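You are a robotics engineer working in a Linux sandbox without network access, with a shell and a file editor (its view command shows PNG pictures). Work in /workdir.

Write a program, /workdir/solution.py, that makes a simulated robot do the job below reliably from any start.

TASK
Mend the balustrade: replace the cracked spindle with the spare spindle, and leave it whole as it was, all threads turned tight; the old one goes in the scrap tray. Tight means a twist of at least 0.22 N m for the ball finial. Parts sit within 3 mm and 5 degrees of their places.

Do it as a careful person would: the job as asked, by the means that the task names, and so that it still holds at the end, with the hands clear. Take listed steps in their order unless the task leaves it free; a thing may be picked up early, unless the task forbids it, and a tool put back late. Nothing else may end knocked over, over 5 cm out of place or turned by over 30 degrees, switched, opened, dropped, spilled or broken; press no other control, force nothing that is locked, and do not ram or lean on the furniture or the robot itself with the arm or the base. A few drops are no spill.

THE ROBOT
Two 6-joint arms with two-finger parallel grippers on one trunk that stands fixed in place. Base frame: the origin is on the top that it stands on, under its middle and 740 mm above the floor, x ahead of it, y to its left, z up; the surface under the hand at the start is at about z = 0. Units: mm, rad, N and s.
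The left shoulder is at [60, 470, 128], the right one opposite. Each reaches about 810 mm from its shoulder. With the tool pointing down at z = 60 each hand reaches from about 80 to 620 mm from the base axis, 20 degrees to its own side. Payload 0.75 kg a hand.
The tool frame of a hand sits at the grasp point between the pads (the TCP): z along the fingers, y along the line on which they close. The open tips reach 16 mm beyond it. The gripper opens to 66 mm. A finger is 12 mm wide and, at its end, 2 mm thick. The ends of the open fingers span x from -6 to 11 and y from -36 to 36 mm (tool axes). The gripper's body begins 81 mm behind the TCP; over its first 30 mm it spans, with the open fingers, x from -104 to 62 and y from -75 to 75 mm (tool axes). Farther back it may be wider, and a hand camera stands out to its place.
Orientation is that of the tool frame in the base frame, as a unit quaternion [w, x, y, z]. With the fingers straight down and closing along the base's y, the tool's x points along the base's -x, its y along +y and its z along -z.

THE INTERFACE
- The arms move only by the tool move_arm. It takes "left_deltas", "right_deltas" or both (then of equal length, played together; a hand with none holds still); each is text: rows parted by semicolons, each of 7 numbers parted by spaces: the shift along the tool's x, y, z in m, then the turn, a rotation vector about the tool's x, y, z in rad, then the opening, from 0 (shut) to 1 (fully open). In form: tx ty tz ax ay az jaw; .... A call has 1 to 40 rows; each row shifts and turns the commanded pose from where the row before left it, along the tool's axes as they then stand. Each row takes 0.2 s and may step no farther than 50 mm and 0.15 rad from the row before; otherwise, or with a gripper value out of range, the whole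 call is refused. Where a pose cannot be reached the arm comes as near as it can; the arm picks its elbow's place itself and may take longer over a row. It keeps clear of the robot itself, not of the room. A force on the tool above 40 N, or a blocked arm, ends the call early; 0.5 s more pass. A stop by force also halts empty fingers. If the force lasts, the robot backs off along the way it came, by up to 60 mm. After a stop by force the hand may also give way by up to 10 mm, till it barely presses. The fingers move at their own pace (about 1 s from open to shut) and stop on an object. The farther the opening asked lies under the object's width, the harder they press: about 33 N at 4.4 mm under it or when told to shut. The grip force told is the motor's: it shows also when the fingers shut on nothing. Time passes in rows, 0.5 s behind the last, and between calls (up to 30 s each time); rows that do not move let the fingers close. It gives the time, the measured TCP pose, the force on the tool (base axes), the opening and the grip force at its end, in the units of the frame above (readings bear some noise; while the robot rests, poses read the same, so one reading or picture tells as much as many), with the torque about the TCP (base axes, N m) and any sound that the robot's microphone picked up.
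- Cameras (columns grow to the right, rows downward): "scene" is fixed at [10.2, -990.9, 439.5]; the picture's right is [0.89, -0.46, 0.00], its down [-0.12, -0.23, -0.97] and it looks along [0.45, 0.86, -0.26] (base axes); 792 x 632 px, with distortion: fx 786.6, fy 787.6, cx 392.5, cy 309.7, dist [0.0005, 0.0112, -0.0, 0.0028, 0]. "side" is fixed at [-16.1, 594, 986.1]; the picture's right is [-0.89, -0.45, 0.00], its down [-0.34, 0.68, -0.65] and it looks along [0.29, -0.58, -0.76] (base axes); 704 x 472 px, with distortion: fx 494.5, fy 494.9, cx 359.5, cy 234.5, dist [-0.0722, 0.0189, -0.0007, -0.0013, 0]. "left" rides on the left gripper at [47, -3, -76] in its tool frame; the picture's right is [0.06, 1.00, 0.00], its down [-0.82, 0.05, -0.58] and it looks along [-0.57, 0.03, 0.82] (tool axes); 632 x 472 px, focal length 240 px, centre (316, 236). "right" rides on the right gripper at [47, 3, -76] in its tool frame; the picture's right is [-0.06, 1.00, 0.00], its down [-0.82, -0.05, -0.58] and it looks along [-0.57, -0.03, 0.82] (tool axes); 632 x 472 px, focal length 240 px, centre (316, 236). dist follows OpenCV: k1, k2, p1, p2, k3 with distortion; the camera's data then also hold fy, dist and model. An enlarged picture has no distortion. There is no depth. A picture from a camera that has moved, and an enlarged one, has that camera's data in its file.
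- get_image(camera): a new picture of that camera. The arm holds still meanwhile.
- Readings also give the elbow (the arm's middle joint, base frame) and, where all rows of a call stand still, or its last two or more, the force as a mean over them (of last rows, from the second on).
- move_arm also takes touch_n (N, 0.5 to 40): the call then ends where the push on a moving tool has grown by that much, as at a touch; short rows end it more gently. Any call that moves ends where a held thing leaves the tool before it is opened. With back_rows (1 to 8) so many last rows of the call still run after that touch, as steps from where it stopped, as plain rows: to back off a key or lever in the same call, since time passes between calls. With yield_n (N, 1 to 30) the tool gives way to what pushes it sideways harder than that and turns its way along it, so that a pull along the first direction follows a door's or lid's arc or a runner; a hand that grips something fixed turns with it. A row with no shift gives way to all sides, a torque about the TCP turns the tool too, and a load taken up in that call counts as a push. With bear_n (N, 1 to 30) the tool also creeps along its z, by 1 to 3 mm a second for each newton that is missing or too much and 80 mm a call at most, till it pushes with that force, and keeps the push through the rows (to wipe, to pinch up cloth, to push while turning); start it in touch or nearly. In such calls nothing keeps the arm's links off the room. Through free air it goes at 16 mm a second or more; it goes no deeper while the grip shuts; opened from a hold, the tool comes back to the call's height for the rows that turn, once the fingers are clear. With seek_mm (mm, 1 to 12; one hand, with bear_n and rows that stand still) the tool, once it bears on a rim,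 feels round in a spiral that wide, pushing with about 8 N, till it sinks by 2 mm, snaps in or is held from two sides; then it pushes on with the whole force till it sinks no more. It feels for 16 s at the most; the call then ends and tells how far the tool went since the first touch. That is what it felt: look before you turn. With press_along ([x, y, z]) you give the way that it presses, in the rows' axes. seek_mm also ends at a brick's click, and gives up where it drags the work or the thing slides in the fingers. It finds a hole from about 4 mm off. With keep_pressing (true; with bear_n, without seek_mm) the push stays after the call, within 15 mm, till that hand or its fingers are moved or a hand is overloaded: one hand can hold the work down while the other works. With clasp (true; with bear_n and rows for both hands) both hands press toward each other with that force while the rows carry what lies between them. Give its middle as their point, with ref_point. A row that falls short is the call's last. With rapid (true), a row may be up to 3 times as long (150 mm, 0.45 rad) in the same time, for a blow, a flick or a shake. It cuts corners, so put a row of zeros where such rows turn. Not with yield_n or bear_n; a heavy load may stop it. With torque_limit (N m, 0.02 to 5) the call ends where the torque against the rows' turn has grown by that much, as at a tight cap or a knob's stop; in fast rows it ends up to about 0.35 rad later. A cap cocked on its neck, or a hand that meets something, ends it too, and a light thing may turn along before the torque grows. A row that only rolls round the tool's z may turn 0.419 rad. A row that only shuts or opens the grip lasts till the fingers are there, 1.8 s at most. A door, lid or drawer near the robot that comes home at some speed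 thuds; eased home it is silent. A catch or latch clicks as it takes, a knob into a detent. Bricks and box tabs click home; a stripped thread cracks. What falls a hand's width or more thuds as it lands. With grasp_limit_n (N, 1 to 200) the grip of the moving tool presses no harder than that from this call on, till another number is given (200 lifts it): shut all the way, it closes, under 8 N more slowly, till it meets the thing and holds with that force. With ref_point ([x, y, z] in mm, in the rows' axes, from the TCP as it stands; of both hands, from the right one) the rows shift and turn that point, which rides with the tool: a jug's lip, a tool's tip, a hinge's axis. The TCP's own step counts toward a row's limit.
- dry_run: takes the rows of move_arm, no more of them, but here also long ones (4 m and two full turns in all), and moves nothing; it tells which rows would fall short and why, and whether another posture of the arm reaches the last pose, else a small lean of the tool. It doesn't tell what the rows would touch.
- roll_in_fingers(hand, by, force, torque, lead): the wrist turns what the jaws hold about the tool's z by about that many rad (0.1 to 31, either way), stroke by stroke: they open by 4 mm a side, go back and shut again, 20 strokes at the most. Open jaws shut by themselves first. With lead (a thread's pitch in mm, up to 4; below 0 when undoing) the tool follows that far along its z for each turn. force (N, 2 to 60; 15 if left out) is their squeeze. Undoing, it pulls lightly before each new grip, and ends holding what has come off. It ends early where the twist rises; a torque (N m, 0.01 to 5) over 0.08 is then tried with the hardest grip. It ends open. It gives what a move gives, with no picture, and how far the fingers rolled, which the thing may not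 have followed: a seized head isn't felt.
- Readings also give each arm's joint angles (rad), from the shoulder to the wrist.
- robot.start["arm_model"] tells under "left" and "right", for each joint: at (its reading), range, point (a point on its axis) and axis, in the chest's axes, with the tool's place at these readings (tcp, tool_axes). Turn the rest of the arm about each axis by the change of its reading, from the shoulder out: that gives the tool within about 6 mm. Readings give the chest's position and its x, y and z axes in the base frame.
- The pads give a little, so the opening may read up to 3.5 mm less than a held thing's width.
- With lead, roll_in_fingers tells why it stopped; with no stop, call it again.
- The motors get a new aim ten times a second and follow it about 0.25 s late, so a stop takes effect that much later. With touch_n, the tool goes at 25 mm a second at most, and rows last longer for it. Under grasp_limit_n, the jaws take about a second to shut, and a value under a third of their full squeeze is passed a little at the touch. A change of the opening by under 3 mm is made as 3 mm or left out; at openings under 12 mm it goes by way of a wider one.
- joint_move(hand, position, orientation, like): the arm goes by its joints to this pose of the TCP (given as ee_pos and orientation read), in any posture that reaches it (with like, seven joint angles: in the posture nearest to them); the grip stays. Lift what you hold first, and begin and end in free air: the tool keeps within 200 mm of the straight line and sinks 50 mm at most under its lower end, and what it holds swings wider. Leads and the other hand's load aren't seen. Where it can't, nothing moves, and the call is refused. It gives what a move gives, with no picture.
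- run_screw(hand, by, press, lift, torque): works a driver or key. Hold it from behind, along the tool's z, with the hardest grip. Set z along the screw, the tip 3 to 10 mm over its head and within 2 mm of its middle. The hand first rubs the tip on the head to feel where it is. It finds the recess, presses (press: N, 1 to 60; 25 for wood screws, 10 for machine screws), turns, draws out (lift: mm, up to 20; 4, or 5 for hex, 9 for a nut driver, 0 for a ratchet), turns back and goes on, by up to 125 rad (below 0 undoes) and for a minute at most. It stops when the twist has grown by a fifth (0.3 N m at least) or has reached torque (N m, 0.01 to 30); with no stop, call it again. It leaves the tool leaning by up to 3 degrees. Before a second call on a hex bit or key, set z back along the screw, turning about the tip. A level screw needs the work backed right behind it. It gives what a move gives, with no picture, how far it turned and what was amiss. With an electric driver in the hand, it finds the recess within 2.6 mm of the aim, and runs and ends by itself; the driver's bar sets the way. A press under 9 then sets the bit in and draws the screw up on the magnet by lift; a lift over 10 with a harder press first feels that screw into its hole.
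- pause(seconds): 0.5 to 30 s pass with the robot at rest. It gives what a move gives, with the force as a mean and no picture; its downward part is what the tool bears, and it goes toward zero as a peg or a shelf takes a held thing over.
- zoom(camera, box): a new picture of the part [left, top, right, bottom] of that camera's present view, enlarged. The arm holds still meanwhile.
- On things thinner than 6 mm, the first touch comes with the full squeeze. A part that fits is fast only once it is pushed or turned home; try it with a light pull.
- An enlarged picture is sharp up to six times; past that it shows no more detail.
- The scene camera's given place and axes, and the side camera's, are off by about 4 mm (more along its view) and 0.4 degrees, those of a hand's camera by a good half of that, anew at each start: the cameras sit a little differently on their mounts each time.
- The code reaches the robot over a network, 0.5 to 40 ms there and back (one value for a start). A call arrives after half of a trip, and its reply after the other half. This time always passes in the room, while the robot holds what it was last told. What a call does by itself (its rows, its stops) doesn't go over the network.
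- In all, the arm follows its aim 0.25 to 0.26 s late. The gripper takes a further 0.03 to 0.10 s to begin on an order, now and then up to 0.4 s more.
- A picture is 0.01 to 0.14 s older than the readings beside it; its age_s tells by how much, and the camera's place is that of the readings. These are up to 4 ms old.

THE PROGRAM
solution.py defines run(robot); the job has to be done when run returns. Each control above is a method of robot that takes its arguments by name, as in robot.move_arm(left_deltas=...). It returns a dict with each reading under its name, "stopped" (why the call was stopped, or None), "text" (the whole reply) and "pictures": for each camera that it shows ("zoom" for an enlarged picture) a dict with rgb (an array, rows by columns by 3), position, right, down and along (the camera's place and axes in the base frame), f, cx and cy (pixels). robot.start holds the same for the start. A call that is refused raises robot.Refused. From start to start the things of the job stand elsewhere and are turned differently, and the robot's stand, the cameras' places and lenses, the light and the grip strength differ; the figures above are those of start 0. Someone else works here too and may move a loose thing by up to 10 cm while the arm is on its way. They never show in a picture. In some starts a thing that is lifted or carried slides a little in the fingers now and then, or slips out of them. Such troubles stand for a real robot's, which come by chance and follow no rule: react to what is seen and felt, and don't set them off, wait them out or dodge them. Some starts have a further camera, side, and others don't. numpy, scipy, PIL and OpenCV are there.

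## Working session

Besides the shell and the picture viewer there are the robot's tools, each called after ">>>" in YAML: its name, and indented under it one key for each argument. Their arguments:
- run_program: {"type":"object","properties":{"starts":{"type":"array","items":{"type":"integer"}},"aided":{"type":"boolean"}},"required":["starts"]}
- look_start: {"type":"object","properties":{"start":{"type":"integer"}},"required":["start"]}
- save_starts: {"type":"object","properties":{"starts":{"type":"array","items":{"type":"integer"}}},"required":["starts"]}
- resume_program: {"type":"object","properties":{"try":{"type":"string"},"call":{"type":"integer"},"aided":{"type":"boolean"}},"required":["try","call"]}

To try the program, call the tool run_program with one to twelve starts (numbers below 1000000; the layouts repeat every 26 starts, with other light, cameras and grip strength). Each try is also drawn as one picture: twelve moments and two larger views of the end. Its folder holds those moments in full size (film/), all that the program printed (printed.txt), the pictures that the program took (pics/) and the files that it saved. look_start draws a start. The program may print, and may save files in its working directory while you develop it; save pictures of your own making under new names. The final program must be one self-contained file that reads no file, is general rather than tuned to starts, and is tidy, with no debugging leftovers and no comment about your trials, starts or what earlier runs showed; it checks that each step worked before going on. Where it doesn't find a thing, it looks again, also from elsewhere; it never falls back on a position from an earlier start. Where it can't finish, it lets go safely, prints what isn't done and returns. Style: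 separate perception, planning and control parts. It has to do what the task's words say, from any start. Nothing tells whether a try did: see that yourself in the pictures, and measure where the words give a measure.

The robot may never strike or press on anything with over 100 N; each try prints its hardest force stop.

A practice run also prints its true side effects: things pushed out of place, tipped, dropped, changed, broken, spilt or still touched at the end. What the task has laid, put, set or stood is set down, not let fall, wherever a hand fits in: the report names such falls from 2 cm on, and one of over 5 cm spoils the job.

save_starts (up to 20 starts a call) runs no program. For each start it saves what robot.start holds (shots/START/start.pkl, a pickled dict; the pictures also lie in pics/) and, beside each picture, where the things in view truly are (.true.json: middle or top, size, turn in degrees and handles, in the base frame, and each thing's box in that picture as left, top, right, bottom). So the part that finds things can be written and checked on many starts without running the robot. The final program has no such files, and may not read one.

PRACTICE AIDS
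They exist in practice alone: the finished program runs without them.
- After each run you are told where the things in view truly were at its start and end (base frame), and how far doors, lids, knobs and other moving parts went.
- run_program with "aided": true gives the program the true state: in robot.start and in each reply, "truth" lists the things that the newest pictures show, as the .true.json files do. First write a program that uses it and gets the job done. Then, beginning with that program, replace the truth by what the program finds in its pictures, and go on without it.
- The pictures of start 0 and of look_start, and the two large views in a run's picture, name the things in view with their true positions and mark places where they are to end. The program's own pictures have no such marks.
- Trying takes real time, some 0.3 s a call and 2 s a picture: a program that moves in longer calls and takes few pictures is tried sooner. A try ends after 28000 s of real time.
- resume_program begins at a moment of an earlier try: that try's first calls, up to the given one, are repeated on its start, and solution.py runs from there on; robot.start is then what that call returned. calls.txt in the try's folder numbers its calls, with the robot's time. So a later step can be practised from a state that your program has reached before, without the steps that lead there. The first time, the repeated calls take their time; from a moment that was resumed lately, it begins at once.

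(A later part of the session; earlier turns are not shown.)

```bash
cd /workdir && cat src/i_job.py
```

```text
# ======================================================================================
# The job
# ======================================================================================

PITCH, STROKE = 1.25, 4.6
RISE = PITCH * STROKE / (2 * np.pi)
# The twist that is aimed at and the least that passes, beyond the wrist's friction, in N m.
FIRM, TIGHT = 0.32, 0.26
# Rounds of views (x, y, heading in degrees) for the left hand, in the base frame; the right hand mirrors them.
SURVEYS = (((330, 240, 0), (240, 220, 0), (160, 220, 0), (230, 260, -70), (230, 260, -160), (230, 260, 70)),
           ((400, 200, -30), (300, 130, 0), (200, 130, 0), (300, 130, -90)))
# Places over the whole table from which a missing thing is looked for, in the base frame.
SWEEP = np.array([[x, y, 0] for x in (120, 300, 480) for y in (-560, -380, -200, 0, 200, 380, 560)])
# Sideways offsets at which a part is offered to its hole, one after the other.
OFFERS = np.vstack([np.zeros((3, 3)), 1.0 * ring(np.arange(4) * np.pi / 2), np.zeros((1, 3)),
                    1.8 * ring(np.arange(6) * np.pi / 3 + 0.5)])


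class Worker:
    """Both hands, with the skills that the job is made of. Only one hand is at work at a time."""

    def __init__(self, robot):
        self.hands = [Hand(robot, side) for side in ('left', 'right')]
        self.scene, self.busy, self.reserved = Scene(), None, []

    # ---- getting about

    def nearest_hands(self, point):
        return sorted(self.hands, key=lambda hand: np.linalg.norm((hand.shoulder() - point)[:2]))

    def employ(self, hand):
        """The hand to go on with, with the other one out of its way. A hand that holds something stays at work."""
        if self.busy and self.busy.load:
            return self.busy
        if self.busy not in (None, hand):
            self.rest(self.busy)
        self.busy = hand
        return hand

    def travel(self, hand, pose, within=(3.0, 1.5)):
        route = plan_route(self.scene.room_without(hand.load), hand, pose)
        if route is None:
            raise Trouble(f'the {hand.side} hand cannot reach its goal')
        for target in (*route, pose):
            if max(hand.miss(target)) > 3:
                hand.move(target, pace=22 if hand.load else 30)
                hand.settle(target, (6.0, 3.0), 3)
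        hand.settle(pose, within)

    def rest(self, hand):
        self.travel(hand, hand.calibration.base() @ hand_pose((240, 420 * hand.sign, 330), 0), (9, 4))

    def look_from(self, place, height, turn=0.0, along=None):
        """Look at a place from above, facing away from the shoulder but for a turn, or along a given heading."""
        hand = self.employ(self.nearest_hands(place)[0])
        facing = hand.bearing(place) + turn
        if along is not None:
            facing += wrapped(along - facing, np.pi)
        self.travel(hand, plan_lookout(self.scene.room_without(hand.load), hand, place, height, facing), (6, 3))
        if hand.load:
            return self.scene.check_load(hand)
        hand.set_jaws(hand.FULL_GAP)
        return self.scene.look(hand)

    # ---- finding things

    def find(self, part):
        """Look for a loose part: where it was, then from higher up and other sides, then all over the table."""
        last, base = apply(part.pose, part.middle), self.hands[0].calibration.base()
        across = heading(part.pose) if isinstance(part, Rail) else None
        first = {Finial: 130, Container: 215}.get(type(part), 230) if not part.dropped else 230
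        views = [(last, first, 0, across, 130), (last, 300, 0, across, 220),
                 (last, 300, 90 * DEG, None, 260), (last, 300, -90 * DEG, None, 260)]
        places = sorted(apply(base, SWEEP), key=lambda place: np.linalg.norm(place - last))
        views += [(place, 300, turn * DEG, None, 330) for turn in (0, 120, -120) for place in places]
        for place, height, turn, along, radius in views:
            sight = self.look_from(place, height, turn, along)
            if part.dropped and self.scene.spot_seated(sight, part) or self.scene.spot([sight], part, place, radius):
                return
        raise Trouble(f'the {part.name} was not found')

    def inspect(self, part):
        """Measure a seated part, if need be from a second place, and tell whether it sits where it belongs."""
        for aside, height in ((-35, 235), (25, 235)) if isinstance(part, Rail) else ((-90, 205), (-35, 235)):
            sight = self.look_from(part.home[:3, 3] + [aside, 0, 0], height, along=0.0)
            if self.scene.spot_seated(sight, part) and is_home(part):
                return True
        return False

    # ---- picking up and setting down

    def reach_for(self, part, goal):
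        """Bring open fingers round a part, if possible those of the hand that is nearest to its goal."""
        for hand in self.nearest_hands(goal):
            grasp = roomiest(self.scene.room_without(part), hand, list_grasps(hand, part))
            if grasp is not None:
                break
        else:
            raise Trouble(f'the {part.name} is out of reach')
        self.employ(hand).set_jaws(part.width + 24)
        self.travel(hand, backed(grasp, 40))
        sight, subject = self.scene.look(hand), part if part in self.scene.parts else self.scene.block
        before = subject.pose
        if not subject.seated and not self.scene.confirm(sight, subject):
            raise Trouble(f'the {part.name} is not where it was')
        if subject is not part:
            part.pose = part.seat = shifted(subject.pose, BLOCK_TOP * UP)
        grasps = list_grasps(hand, part)
        hand.approach(min(grasps, key=lambda pose: np.linalg.norm(difference(pose, grasp)[3:])))
        return hand

    def pick_up(self, part, goal):
        """Get a part into a hand, clear of whatever it sat in or on."""
        if self.busy and self.busy.load is part:
            return self.busy
        scene, block = self.scene, self.scene.block
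        in_block = part is scene.spare and block.shapes is not BLOCK
        if in_block:
            self.find(block)
            part.pose = shifted(block.pose, BLOCK_TOP * UP)
        elif not part.seated:
            self.find(part)
        hand = self.reach_for(part, goal)
        if isinstance(part, Finial) and part.seated:
            self.twist_off(hand, part)
        else:
            hand.take(part)
        if in_block:
            block.name, block.shapes, part.seated = 'block', BLOCK, True
            scene.add(part)
        hand.rise({Finial: 26, Rail: 42, Spindle: 36}[type(part)])
        part.seated = part.dropped = False
        scene.check_load(hand)
        return hand

    def park(self, hand, near):
        """Stand a held finial or rail on a free part of the table."""
        part = hand.load
        for _ in range(3):
            tool = plan_parking(self.scene.room_without(part, self.reserved), hand, part, hand.grip, near)
            if tool is None:
                raise Trouble(f'there is no room for the {part.name} on the table')
            goal = tool @ hand.grip
            self.travel(hand, shifted(tool, 150 * UP), (6, 3))
            if not self.scene.refresh(self.scene.check_load(hand), part):
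                break
        self.travel(hand, shifted(goal @ inverse(hand.grip), 28 * UP))
        self.scene.check_load(hand)
        tool = goal @ inverse(hand.grip)
        for height in (16, 10, 6):
            hand.move(shifted(tool, height * UP), pace=8)
        hand.sink(shifted(tool, 6 * UP), 14)
        part.dropped = hand.holds_aslant()
        hand.let_go()
        part.pose = frame(part.place * [1, 1, 0], rot_z(heading(part.pose)))
        hand.back_off()

    def lay(self, hand, beds):
        """Lay a held spindle down flat: its foot first, then it swings down in a light grip."""
        part = hand.load
        arc = plan_laying(self.scene.room_without(part), hand, beds)
        if arc is None:
            raise Trouble(f'there is no place in reach to lay the {part.name}')
        self.travel(hand, shifted(arc[0], 14 * UP))
        hand.move(arc[0], pace=6)
        hand.set_jaws(0, 10)
        for pose in arc[1:]:
            hand.move(pose, pace=8)
        hand.let_go()
        self.scene.lose(part)
        part.pose = frame(arc[-1][:3, 3] - part.middle)
        hand.back_off(120)

    def set_down(self, hand, near):
        if isinstance(hand.load, Spindle):
            self.lay(hand, list_beds(self.scene.room_without(hand.load), hand, near))
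        else:
            self.park(hand, near)

    def pass_on(self, hand, goal):
        """Leave the load where the other hand can take it, as this one does not reach its goal."""
        name = hand.load.name
        self.set_down(hand, (self.hands[0].shoulder() + self.hands[1].shoulder()) / 2)
        raise Trouble(f'the {hand.side} hand cannot bring the {name} to its place')

    def offer(self, hand, target, mouth, offset):
        """Bring the load to just above the mouth of its hole. target(place) poses the tool."""
        hand.move(target(mouth + 14 * UP), pace=12)
        hand.settle(target(mouth + 14 * UP), (3, 1))
        self.scene.check_load(hand)
        for height in (9, 5, 3, 1.5):
            hand.move(target(mouth + offset + height * UP), pace=4)
        return target(mouth + offset + 1.5 * UP)

    # ---- threads

    def regrip(self, hand, finial, height, turn, squeeze=200):
        """Take a seated finial anew, with the wrist turned so that it has a whole stroke ahead of it."""
        if hand.load:
            hand.let_go()
        finial.pose = frame((*finial.home[:2, 3], np.clip(height, RAIL_TOP, STUD_TOP - 2)))
        grasp = hand_pose(finial.place + (BALL_HEIGHT + 2) * UP, hand.bearing(finial.place) - turn / 2)
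        hand.move(grasp)
        hand.settle(grasp)
        hand.take(finial, squeeze)

    def twist_off(self, hand, finial):
        height = finial.place[2]
        for stroke in range(18):
            self.regrip(hand, finial, height + stroke * RISE, STROKE)
            hand.twist(STROKE, RISE)
            if hand.comes_up():
                return
        raise Trouble('a finial did not come off')

    def start_thread(self, hand, finial):
        """Set the held finial on its stud and turn it until a light pull shows that the thread has taken."""
        mouth = finial.home[:3, 3] + (STUD_TOP - 1.5 - RAIL_TOP) * UP
        facing = hand.bearing(mouth) + STROKE / 2
        for offset in OFFERS:
            start = self.offer(hand, lambda place: upright(place, hand.grip, facing), mouth, offset)
            hand.sink(start, 8)
            hand.set_jaws(0, 12)
            finial.seated = True
            hand.twist(-STROKE, -RISE, 0.2, torque_limit=0.15)
            hand.set_jaws(0)
            if not hand.comes_up():
                return
            finial.seated = False
            hand.ease_off()
        raise Trouble('a finial did not take its thread')

    def run_down(self, hand, finial):
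        """Turn a finial down its thread in a light grip until it stops. Gives the torque that the idle wrist reads."""
        idle, stops = [], 0
        for stroke in range(11):
            self.regrip(hand, finial, STUD_TOP - 3 - stroke * RISE, -STROKE, 12)
            hand.twist(-STROKE, -RISE, 0.2, torque_limit=0.15)
            idle += [] if hand.stopped else [hand.torque]
            stops = stops + 1 if hand.stopped else 0
            if stops > 1:
                break
        return max(np.median(idle[:6] or [0.1]), 0)

    def tighten(self, hand, finial, idle):
        """Twist with the full grip. The fingers slip at a torque that changes as they go round the ball."""
        for _ in range(3):
            self.regrip(hand, finial, RAIL_TOP, -STROKE / 2)
            torques, most = [0.0, 0.0], 0.0
            for _ in range(80):
                hand.twist(-0.018)
                torques.append(hand.torque - idle)
                most = max(most, np.mean(torques[-3:]))
                if most > FIRM:
                    break
            if most > TIGHT:
                return
        raise Trouble('a finial did not get tight')


class Job(Worker):
    """The steps of the repair. Each one can be begun again from wherever a trouble has left things."""
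    through = False

    def survey(self):
        """Look all round from above, tie both arms to the balustrade and find the tray and the spare."""
        scene, taken = self.scene, []
        for hand in self.hands:
            hand.calibration = Calibration(hand.kinematics, np.eye(4))
            hand.set_jaws(hand.FULL_GAP)
            shots, height = [], max(hand.reading[2, 3], 330)
            for views in SURVEYS:
                for x, y, facing in views:
                    pose = hand_pose((x, y * hand.sign, height), facing * DEG * hand.sign)
                    hand.move(pose)
                    hand.settle(pose, (9, 4))
                    shots.append((hand.snap(), hand.reading))
                if scene.tie(hand, shots):
                    break
            else:
                raise Trouble('the balustrade was not found')
            hand.move(hand.calibration.base() @ hand_pose((240, 420 * hand.sign, height), 0))
            taken += [(hand, *shot) for shot in shots]
        for hand, view, reading in taken:
            scene.sight(hand, view, hand.calibration.true(reading))
        later = [self.look_from(finial.place, 240, turn * DEG) for finial in scene.finials for turn in (-50, 40)]
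        scene.room = Room()
        sights = [scene.sight(hand, view, hand.calibration.true(reading)) for hand, view, reading in taken]
        for sight in later:
            scene.room.learn(sight)
        for part in (scene.tray, scene.block):
            if not scene.spot(sights + later, part, np.zeros(3), 520):
                self.find(part)

    def reserve_room(self):
        """Keep the best place for the rail free of the finials."""
        rail, hand = self.scene.rail, self.rail_hand()
        grip = inverse(list_grasps(hand, rail)[0]) @ rail.pose
        tool = plan_parking(self.scene.room_without(None), hand, rail, grip, rail.place)
        self.reserved = [] if tool is None else [Body([Box([0, 0, 25], [80, 346, 50], 'wood')], tool @ grip)]

    def rail_hand(self):
        """The hand for the rail's middle: in case of doubt, the one on the spare's side."""
        return self.nearest_hands(5 * unit(self.scene.block.place))[0]

    def take_off(self, part):
        """Take a finial or the rail off the balustrade and stand it on the table."""
        if part is self.scene.rail:
            self.reserved = []
        goal = self.rail_hand().shoulder() if part is self.scene.rail else part.home[:3, 3]
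        hand = self.pick_up(part, goal)
        self.park(hand, part.place)

    def tell_cracked(self):
        scene = self.scene
        for aside, height in ((-60, 220), (60, 220), (-100, 260), (100, 260)):
            sight = self.look_from(np.array([aside, 0, 0]) + 60 * unit(scene.tray.place), height)
            greyness = [scene.greyness(sight, part) for part in scene.spindles]
            if np.diff(np.sort(greyness))[-1] > 0.8:
                scene.cracked = scene.spindles[int(np.argmax(greyness))]
                scene.cracked.name, scene.cracked.shapes = 'cracked spindle', spindle('grey')
                scene.spare.home = scene.cracked.home
                return
        raise Trouble('the cracked spindle could not be told from the others')

    def discard(self):
        scene, cracked, tray = self.scene, self.scene.cracked, self.scene.tray
        if cracked.dropped and self.in_tray(cracked):
            return
        hand = self.pick_up(cracked, tray.place)
        if hand is not self.nearest_hands(tray.place)[0]:
            self.pass_on(hand, tray.place)
        self.find(tray)
        self.lay(hand, [shifted(tray.pose, TRAY_FLOOR * UP)])
        if not self.in_tray(cracked):
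            raise Trouble('the cracked spindle does not lie in the tray')

    def in_tray(self, part):
        tray = self.scene.tray
        self.find(tray)
        self.find(part)
        ends = apply(inverse(tray.pose) @ part.pose, [-TENON * UP, 111 * UP])
        return bool(np.all(np.abs(ends) < [62, 102, 40]))

    def fit_spare(self):
        spare = self.scene.spare
        hand = self.pick_up(spare, spare.home[:3, 3] + 30 * unit(self.scene.block.place))
        mouth = spare.home[:3, 3] + TENON * UP
        stance = roomiest(self.scene.room_without(spare), hand,
                          [upright(spare.home[:3, 3], hand.grip, hand.inward() + turn) for turn in TURNS], 60)
        if stance is None:
            self.pass_on(hand, mouth)
        facing = facing_of(stance)
        self.travel(hand, upright(mouth + 18 * UP, hand.grip, facing))
        spare.seat = spare.home
        for offset in OFFERS:
            hand.sink(self.offer(hand, lambda place: upright(place, hand.grip, facing), mouth, offset), 26)
            if spare.place[2] < BASE_TOP + TENON / 2:
                break
            hand.ease_off()
        else:
            raise Trouble('the spare spindle did not go into its hole')
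        hand.let_go()
        spare.pose, spare.seated = spare.home, True
        hand.back_off(55)
        if not self.inspect(spare):
            raise Trouble('the spare spindle does not stand in its place')

    def fit_rail(self):
        rail = self.scene.rail
        hand = self.pick_up(rail, self.rail_hand().shoulder())
        turns = [turn for turn in (0, np.pi) if hand.reaches(frame(175 * UP, rot_z(turn)) @ inverse(hand.grip))]
        if not turns:
            self.pass_on(hand, rail.home[:3, 3])
        rail.seat = frame(POST_TOP * UP, rot_z(turns[0]))

        def target(place):
            return frame(place, rail.seat[:3, :3]) @ inverse(hand.grip)

        def highest():
            self.scene.check_load(hand)
            return apply(rail.pose, [[0, y, 0] for y in POSTS])[:, 2].max()

        self.travel(hand, target((STUD_TOP + 18) * UP))
        for offset in OFFERS:
            hand.sink(self.offer(hand, target, STUD_TOP * UP, offset), 8, STEERED)
            if highest() < STUD_TOP - 1:
                break
            hand.ease_off()
        else:
            raise Trouble('the rail did not find the studs')
        rail.seated = True
        hand.sink(hand.calibration.true(hand.aimed), 30, BLIND, 10)
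        hand.let_go()
        hand.back_off()
        if not self.inspect(rail):
            raise Trouble('the rail did not go home')

    def fit_finial(self, finial):
        home = finial.home[:3, 3]
        hand = self.pick_up(finial, home)
        if hand.holds_aslant():
            self.park(hand, finial.place)
            hand = self.pick_up(finial, home)
        above = upright(home + 28 * UP, hand.grip, -np.sign(home[1]) * 90 * DEG)
        if not hand.reaches(above):
            self.pass_on(hand, home)
        self.travel(hand, above)
        self.scene.check_load(hand)
        self.start_thread(hand, finial)
        idle = self.run_down(hand, finial)
        hand.let_go()
        hand.back_off()
        if not self.inspect(finial):
            raise Trouble('a finial did not run down to the rail')
        self.tighten(self.reach_for(finial, home), finial, idle)
        hand.let_go()
        finial.pose = finial.home
        hand.back_off()

    def steps(self):
        """The steps in their order, as (what it does, method, arguments); each is yielded only once it can begin."""
        scene = self.scene
        yield 'find the parts', self.survey
        if scene.tray not in scene.parts or scene.block not in scene.parts:
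            return
        yield 'find room for the rail', self.reserve_room
        for finial in scene.finials[::-1]:
            yield 'unscrew a finial', self.take_off, finial
        if any(finial.seated for finial in scene.finials):
            return
        yield 'lift off the rail', self.take_off, scene.rail
        if scene.rail.seated:
            return
        yield 'tell the cracked spindle', self.tell_cracked
        if not scene.cracked:
            return
        yield 'put the cracked spindle in the tray', self.discard
        if scene.cracked.seated:
            return
        yield 'fit the spare spindle', self.fit_spare
        if not scene.spare.seated:
            return
        yield 'put the rail back', self.fit_rail
        if not scene.rail.seated:
            return
        for finial in scene.finials:
            yield 'screw a finial on tight', self.fit_finial, finial
        self.through = True

    def recover(self, trouble):
        """After a trouble, leave a seated part where it is and bring the hand up out of the work."""
        hand = self.busy
        if isinstance(trouble, Slip):
            self.scene.lose(trouble.part)
        if hand is None:
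            return
        if not hand.load:
            hand.set_jaws(max(hand.opening, 44))
        elif hand.load.seated and hand.load.place[2] < hand.load.seat[2, 3] + 10:
            hand.let_go()
        else:
            hand.load.seated = False
        hand.back_off(np.clip(215 - hand.pose[2, 3], 0, 45))

    def finish(self):
        """Set down what is still held, and bring the hands clear."""
        hand = self.busy
        if hand and hand.load:
            self.set_down(hand, hand.load.place)
        if hand:
            self.rest(hand)


def attempt(job, robot, step, *arguments, tries=5):
    """Carry out a step, beginning it again after each trouble. Gives the last trouble if it never works."""
    trouble = None
    for tries_left in range(tries, -1, -1):
        try:
            if trouble:
                job.recover(trouble)
            if tries_left:
                step(*arguments)
                return None
        except (Trouble, robot.Refused) as error:
            trouble = error
    return trouble


def run(robot):
    job = Job(robot)
    for name, *call in job.steps():
        trouble = attempt(job, robot, *call)
        if trouble:
            print(f'Not done: {name}, as {trouble}.')
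            attempt(job, robot, job.finish)
    if not job.through:
        print('Not done: the later steps, so the balustrade is not mended.')
    if attempt(job, robot, job.finish):
        print('Not done: bring the hands clear.')
```

```bash
cd /workdir && cat src/d_search.py src/e_scene.py
```

```text
# ======================================================================================
# Perception: finding things by their colour
# ======================================================================================

# Tones relative to the table's. Each stuff's tones lie along a line, from where it is lit to where it is in shade.
STUFF_TONES = {'table': ((0, 0, 0.1), (0, -0.03, -0.45)),
               'wood': ((0.65, -0.25, 0.1), (0.8, -0.55, -0.7)),
               'dark': ((0.51, -0.13, -0.45), (0.64, -0.4, -1.1)),
               'pale': ((0.39, -0.22, 0.35), (0.49, -0.4, -0.2)),
               'grey': ((0.34, -0.09, -0.05), (0.38, -0.18, -0.7)),
               'red': ((0.74, -0.07, 0.1), (1.45, -0.22, -0.8))}
TONE_NOISE = np.array([0.04, 0.04, 0.22])


def table_tone(sights):
    """The commonest tone on the level in front of the robot; the cameras are given in its base frame."""
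    spots = np.mgrid[80:450:6, -450:450:6, 0:1].reshape(3, -1).T
    found = []
    for view, camera in sights:
        pixels = view.project(camera, spots)
        found.append(tones(view.colours(pixels[view.sees(pixels)])))
    found = np.vstack(found)
    counts, *bins = np.histogram2d(found[:, 0], found[:, 1], 40, [(-1, 1), (-1, 1)])
    peak = [edges[k] + 0.025 for edges, k in zip(bins, np.unravel_index(counts.argmax(), counts.shape))]
    return np.median(found[np.linalg.norm(found[:, :2] - peak, axis=1) < 0.12], 0)


class Sight:
    """A view with its camera's pose in the work frame. What the given bodies cover in it tells nothing."""

    def __init__(self, view, camera, table, covers=()):
        self.view, self.camera, self.table = view, camera, table
        self.hidden, self.maps = view.blind | view.silhouette(camera, covers), {}

    def past(self, covers):
        return Sight(self.view, self.camera, self.table, covers)

    def likeness(self, stuff, points):
        """At each point, from -1 (something else shows there) over 0 (out of view) to 1 (this stuff shows)."""
        if stuff not in self.maps:
            lit, shaded = STUFF_TONES[stuff] / TONE_NOISE
            offset = (tones(cv2.GaussianBlur(self.view.rgb, (0, 0), 0.8)) - self.table) / TONE_NOISE - lit
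            share = np.clip(offset @ (shaded - lit) / np.sum((shaded - lit) ** 2), 0, 1)
            square = np.sum((offset - share[..., None] * (shaded - lit)) ** 2, -1)
            self.maps[stuff] = np.pad(np.where(self.hidden, 0, 2 / (1 + (square / 7) ** 2) - 1), 1)
        spot = np.clip(self.view.project(self.camera, points) + 1.5, 0, self.view.size + 1).astype(int)
        return self.maps[stuff][spot[..., 1], spot[..., 0]]


def top_samples(shapes, rest):
    """Points on and around the top of a resting thing, as (stuff, points, weight), and their spacing."""
    hull = apply(rest, np.vstack([shape.hull() for shape in shapes]))
    low, high = hull.min(0), hull.max(0)
    margin = 6 + 0.12 * min(high[:2] - low[:2])
    step = np.sqrt(np.prod(high[:2] - low[:2] + 2 * margin) / 260)
    grid = np.array([[x, y, low[2]] for x in spaced(low[0] - margin, high[0] + margin, step)
                     for y in spaced(low[1] - margin, high[1] + margin, step)])
    eye = 1e4 * UP
    rays = unit(grid - eye)
    depth, stuff = first_hits(eye, rays, [Body(shapes, rest)])
    on, around = np.isfinite(depth), np.isinf(depth)
    samples = [(name, eye + rays[stuff == name] * depth[stuff == name, None], 0.6 / on.sum())
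               for name in sorted(set(stuff[on]) & set(STUFF_TONES))]
    return samples + [('table', grid[around], 0.1 / around.sum()),
                      (shapes[0].stuff, grid[around], -0.3 / around.sum())], step


def search(sight, shapes, centre, radius, rest, period, count=3):
    """The likeliest places of a resting thing, as (score up to 1, pose)."""
    samples, step = top_samples(shapes, rest)
    step = max(step, radius / 50)
    across = spaced(-radius, radius, step)
    places = np.array([[x, y, 0] for x in across for y in across if np.hypot(x, y) <= radius]) + [*centre[:2], 0]
    turns = np.arange(0, max(period, 0.01), 7.5 * DEG)
    scores = np.array([sum(weight * sight.likeness(name, places[:, None] + points @ rot_z(turn).T).sum(1)
                           for name, points, weight in samples) for turn in turns])
    found = []
    for _ in range(count):
        k, n = np.unravel_index(scores.argmax(), scores.shape)
        found.append((scores[k, n], frame(places[n], rot_z(turns[k])) @ rest))
        alike = np.abs(wrapped(turns - turns[k], period or 1)) < 0.8
        scores[np.ix_(alike, np.linalg.norm(places - places[n], axis=1) < 2.5 * step)] = -1
    return found


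def refine(sights, body, others, spreads, reaches=(8, 5, 3, 3), pivot=np.eye(4)):
    """Fit one body's pose to the sights. It may move by the spreads along and about the axes of the pivot."""
    occluders = [Body(other.shapes, other.pose, False) for other in others]
    hinge = frame(apply(body.pose, pivot[:3, 3]), pivot[:3, :3])
    free = np.diag(spreads)[:, np.asarray(spreads) > 0]

    def placed(values):
        return hinge @ nudged(np.eye(4), free @ values) @ inverse(hinge) @ body.pose

    def layout(values):
        return [sight.camera for sight in sights], [Body(body.shapes, placed(values)), *occluders]

    fit = fit_outlines([sight.view for sight in sights], layout, free.shape[1], reaches)
    return placed(fit.values), fit


def locate_tool(view, mount, tool, doubt, bodies):
    """The tool's pose in the work frame from the bodies that are in place, with its covariance and the fit."""
    root = np.linalg.cholesky(2 * doubt + np.diag(spread(1.0, 0.3) ** 2))
    blur = view.f * (np.linalg.norm(root[:3]) / 250 + np.linalg.norm(root[3:]))
    reaches = [reach for reach in (40, 25, 15, 8) if reach < 2.5 * blur] + [5, 3, 3]
    fit = fit_outlines([view], lambda values: ([nudged(tool, root @ values) @ mount], bodies), 6, reaches)
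    return nudged(tool, root @ fit.values), root @ fit.covariance @ root.T, fit


# ======================================================================================
# Perception: keeping track of the scene
# ======================================================================================


class Room:
    """A map of the table in the work frame: where bare top has been seen, and how tall things are elsewhere."""
    CELL, REACH, TALL = 5.0, 750.0, 285.0
    LEVELS = np.array([0.0, 28.0, 46.0, 100.0, 150.0, 184.0])

    def __init__(self):
        line = spaced(-self.REACH, self.REACH, self.CELL)
        self.spots = np.stack([*np.meshgrid(line, line), np.zeros((len(line), len(line)))], -1)
        self.bare = np.zeros(self.spots.shape[:2], bool)
        self.to_parts = self.to_unknown = None

    def learn(self, sight):
        near = np.linalg.norm(self.spots - sight.camera[:3, 3], axis=-1) < 2 * sight.camera[2, 3]
        self.bare[near] |= sight.likeness('table', self.spots[near]) > 0.3

    def cells(self, points):
        return np.clip((points[..., :2] + self.REACH) / self.CELL, 0, len(self.bare) - 1).astype(np.int32)

    def cover(self, points, margin):
        mask, outline = np.zeros(self.bare.shape, np.uint8), cv2.convexHull(self.cells(points))
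        cv2.fillConvexPoly(mask, outline, 1)
        return cv2.polylines(mask, [outline], True, 1, 1 + int(2 * margin / self.CELL)) > 0

    def furnish(self, bodies):
        """Work out how far each cell is from unknown ground and, level by level, from any taller part."""
        unknown = cv2.morphologyEx(np.uint8(~self.bare), cv2.MORPH_OPEN, np.ones((4, 4), np.uint8)) > 0
        heights = np.zeros(unknown.shape)
        for hull in (apply(body.pose, shape.hull()) for body in bodies for shape in body.shapes):
            heights = np.maximum(heights, self.cover(hull, 0) * hull[:, 2].max())
            shade = unknown & self.cover(hull, 25)
            heights, unknown = np.maximum(heights, 10 * shade), unknown & ~shade
        maps = [cv2.distanceTransform(np.uint8(free), cv2.DIST_L2, 5)
                for free in (~unknown, *(heights <= level for level in self.LEVELS))]
        maps = np.minimum(maps, len(heights)) * self.CELL
        self.to_unknown, self.to_parts = maps[0], maps[1:]

    def clearances(self, points, headroom=10.0):
        """The least level distance of each set of points from parts, and from unknown ground, which counts as tall."""
        column, row = np.moveaxis(self.cells(points), -1, 0)
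        level = np.maximum(np.searchsorted(self.LEVELS, points[..., 2] - headroom) - 1, 0)
        unknown = np.where(points[..., 2] > self.TALL + headroom, np.inf, self.to_unknown[row, column])
        return self.to_parts[level, row, column].min(-1), unknown.min(-1)

    def clearance(self, points, headroom=10.0):
        return np.minimum(*self.clearances(points, headroom))

    def free_places(self):
        return self.spots[::2, ::2][np.minimum(self.to_parts[0], self.to_unknown)[::2, ::2] > 25]


def is_home(part):
    """Whether both ends of a seated part are where they belong."""
    ends = [[0, y, 0] for y in POSTS] if isinstance(part, Rail) else np.zeros((1, 3))
    miss = np.abs(apply(part.pose, ends) - apply(part.seat, ends))
    return bool(np.all(miss < [2.5, 2.5, 4 if isinstance(part, Spindle) else 2])
                and np.allclose(part.seat[:3, 3], part.home[:3, 3]))


class Scene:
    """What is known about the parts, kept up to date from the hands' pictures."""

    def __init__(self):
        self.frame = Part('balustrade', FRAME, seated=True)
        self.rail = Rail('rail', RAIL, frame((0, 0, POST_TOP)), seated=True)
        self.finials = [Finial('finial', FINIAL, frame((0, y, RAIL_TOP)), seated=True) for y in POSTS]
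        self.spindles = [Spindle('spindle', spindle('pale'), frame((0, y, BASE_TOP)), seated=True) for y in SEATS]
        self.spare, self.cracked = Spindle('spare spindle', spindle('pale')), None
        self.block = Container('block with the spare', BLOCK + spindle('pale', BLOCK_TOP), np.pi / 2)
        self.tray = Container('tray', TRAY, np.pi)
        self.parts = [self.frame, self.rail, *self.finials, *self.spindles]
        for part in self.spindles:
            part.measured = False
        self.room, self.keep_out = Room(), []

    def others(self, *left_out):
        return [part for part in self.parts if part not in left_out]

    def add(self, part):
        self.parts = self.others(part) + [part]

    def lose(self, part):
        part.seated, part.measured, part.dropped = False, False, True
        self.parts = self.others(part)

    def room_without(self, part, reserved=()):
        self.room.furnish([*self.others(part), *self.keep_out, *reserved])
        return self.room

    def place_tool(self, hand, view, reading):
        """Find where a picture was taken from, and let the arm learn from it."""
        expected = hand.calibration.true(reading)
        tool, covariance, fit = locate_tool(view, hand.mount, expected, hand.calibration.doubt(reading), self.parts)
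        if fit.share < 0.5 or fit.matched < 60:
            return expected
        hand.calibration.learn(reading, tool, covariance)
        return tool

    def sight(self, hand, view, tool):
        sight = Sight(view, tool @ hand.mount, hand.table)
        self.room.learn(sight)
        return sight

    def look(self, hand):
        view = hand.snap()
        hide_fingers(view, hand.mount, hand.gap)
        return self.sight(hand, view, self.place_tool(hand, view, hand.reading))

    def tie(self, hand, shots):
        """From a first round of (view, reading), learn the hand's camera and where the balustrade stands."""
        hand.mount = fit_mount([view for view, _ in shots], CAMERA_MOUNTS[hand.side], hand.gap)[0]
        for view, _ in shots:
            hide_fingers(view, hand.mount, hand.gap)
        hand.table = table_tone([(view, reading @ hand.mount) for view, reading in shots])
        whole, guesses, fits = FRAME + [Box([0, 0, POST_TOP + 8], [32, 336, 16], 'wood')], [], []
        for k, (view, reading) in enumerate(shots):
            sight = Sight(view, reading @ hand.mount, hand.table)
            guesses += [(*found, k) for found in search(sight, whole, (270, 0), 300, np.eye(4), 2 * np.pi)]
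        for _, pose, k in sorted(guesses, key=lambda guess: -guess[0])[:6]:
            view, reading = shots[k]
            tool, _, fit = locate_tool(view, hand.mount, inverse(pose) @ reading, np.diag(spread(10, 2) ** 2), self.parts)
            fits.append((fit.matched * fit.share ** 2, k, tool))
        quality, k, tool = max(fits, key=lambda fit: fit[0])
        if quality < 60:
            return False
        axes = rot_z(heading(tool @ inverse(shots[k][1])))
        place = frame((tool[:3, 3] - axes @ shots[k][1][:3, 3]) * [1, 1, 0], axes)
        hand.calibration = Calibration(hand.kinematics, place)
        hand.calibration.learn(shots[k][1], tool, np.diag(spread(2, 0.5) ** 2))
        for view, reading in shots[k:] + shots[:k]:
            self.place_tool(hand, view, reading)
        self.keep_out = [Body(POST, hand.calibration.base())]
        return True

    def match(self, sight, part, pose, spreads, reaches=(14, 8, 5, 3, 3)):
        """Fit a resting part from a guess at its pose. Gives the pose and its support, which is 0 if it is not there."""
        turn = rot_z(heading(pose))
        pose, fit = refine([sight], Body(part.shapes, pose), self.others(part), spreads, reaches,
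                           frame(part.middle, turn))
        return pose, fit.matched * fit.share if fit.share > 0.55 and fit.matched >= 15 else 0

    def leeway(self, part, shift, turn):
        """How far a resting part may be from a guess: one that has fallen may lie askew."""
        if part.dropped:
            return spread((shift, shift, 2.5), (turn, 1 if isinstance(part, Rail) else turn, turn))
        return spread((shift, shift, 1.0), (0, 0, turn if part.stand[1] else 0))

    def settle_on(self, part, pose):
        """Take a measured pose as the part's, keeping track of which of its like ends is which."""
        if part.stand[1]:
            turn = heading(part.pose) - heading(pose)
            pose = pose @ frame(axes=rot_z(turn - wrapped(turn, part.stand[1])))
        part.pose = pose if part.dropped else shifted(pose, -pose[2, 3] * UP)
        self.add(part)

    def spot(self, sights, part, centre, radius):
        """Find a loose part near a place."""
        tall = [Body([shape], other.pose) for other in self.others(part) for shape in other.shapes
                if apply(other.pose, shape.hull())[:, 2].max() > 40]
        guesses = [(score, pose, sight) for sight in (sight.past(tall) for sight in sights) for rest in part.rests()
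                   for score, pose in search(sight, part.shapes, centre, radius, *rest) if score > 0.2]
        ends = [[0, y, 16] for y in POSTS] if isinstance(part, Rail) else np.zeros((0, 3))
        found = []
        for score, pose, sight in sorted(guesses, key=lambda guess: -guess[0])[:8]:
            pose, support = self.match(sight, part, pose, self.leeway(part, 8, 5))
            if support and sight.view.sees(sight.view.project(sight.camera, apply(pose, ends)), 25).all():
                found.append((score * support, pose))
        if found:
            self.settle_on(part, max(found, key=lambda option: option[0])[1])
        return bool(found)

    def spot_seated(self, sight, part):
        """Look whether a part sits in or on its seat, and measure how."""
        spreads = spread((1.5, 1.5, 5), (2, 1, 1) if isinstance(part, Rail) else 0)
        lifts = (0, 12, 24) if isinstance(part, Rail) else (0, 8)
        pose, support = max((self.match(sight, part, shifted(part.seat, lift * UP), spreads) for lift in lifts),
                            key=lambda option: option[1])
        if support:
            part.pose, part.seated, part.dropped = pose, True, False
            self.add(part)
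        return bool(support)

    def confirm(self, sight, part):
        """Check that a loose part is about where it is thought to be, and correct its place."""
        pose, support = self.match(sight, part, part.pose, self.leeway(part, 3, 2), (8, 5, 3, 3))
        if support:
            self.settle_on(part, pose)
        return bool(support)

    def refresh(self, sight, load):
        """Follow the loose parts in view, and tell whether one of them has been moved."""
        moved = False
        for part in self.others(load):
            before = part.place
            in_view = sight.view.sees(sight.view.project(sight.camera, apply(part.pose, part.hull))).mean() > 0.7
            near = np.linalg.norm((part.place - sight.camera[:3, 3])[:2]) < 300
            if in_view and near and not part.seated and not self.match(sight, part, part.pose, self.leeway(part, 3, 2))[1]:
                moved |= self.spot([sight], part, before, 130) and np.linalg.norm(part.place - before) > 8
        return moved

    def check_load(self, hand):
        """Measure how the load sits in the fingers; it may have slid or swung about the line on which they close."""
        sight, part = self.look(hand), hand.load
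        tool = sight.camera @ inverse(hand.mount)
        part.pose = tool @ hand.grip
        pivot = frame(inverse(hand.grip)[:3, 3], tool[:3, :3])
        spreads = {Finial: spread((3, 0.6, 2), 0), Rail: spread((3, 0.6, 2), (1, 3, 1)),
                   Spindle: spread((2, 0.6, 0.3), (1, 5, 0))}[type(part)]
        fits = [refine([sight], part, self.others(part), spreads, pivot=pivot)]
        if fits[0][1].share < 0.7:
            for swing in (0,) if isinstance(part, Finial) else (0, -8, 8, -16, 16, -24, 24, -34, 34, -45, 45):
                swung = Body(part.shapes, tool @ frame(axes=rot([0, swing * DEG, 0])) @ hand.grip)
                fits.append(refine([sight], swung, self.others(part), spreads, (20, 12, 6, 3, 3), pivot))
        pose, fit = max(fits, key=lambda found: found[1].matched * found[1].share)
        if fit.share > 0.55 and fit.matched > 20:
            part.pose, hand.grip = pose, inverse(tool) @ pose
        return sight

    def greyness(self, sight, part):
        """From -2 for a sound, pale spindle to 2 for a weathered, cracked one."""
        points = apply(part.pose, np.outer(np.arange(20, 100, 4), UP))
        return np.mean(sight.likeness('grey', points) - sight.likeness('pale', points))
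```

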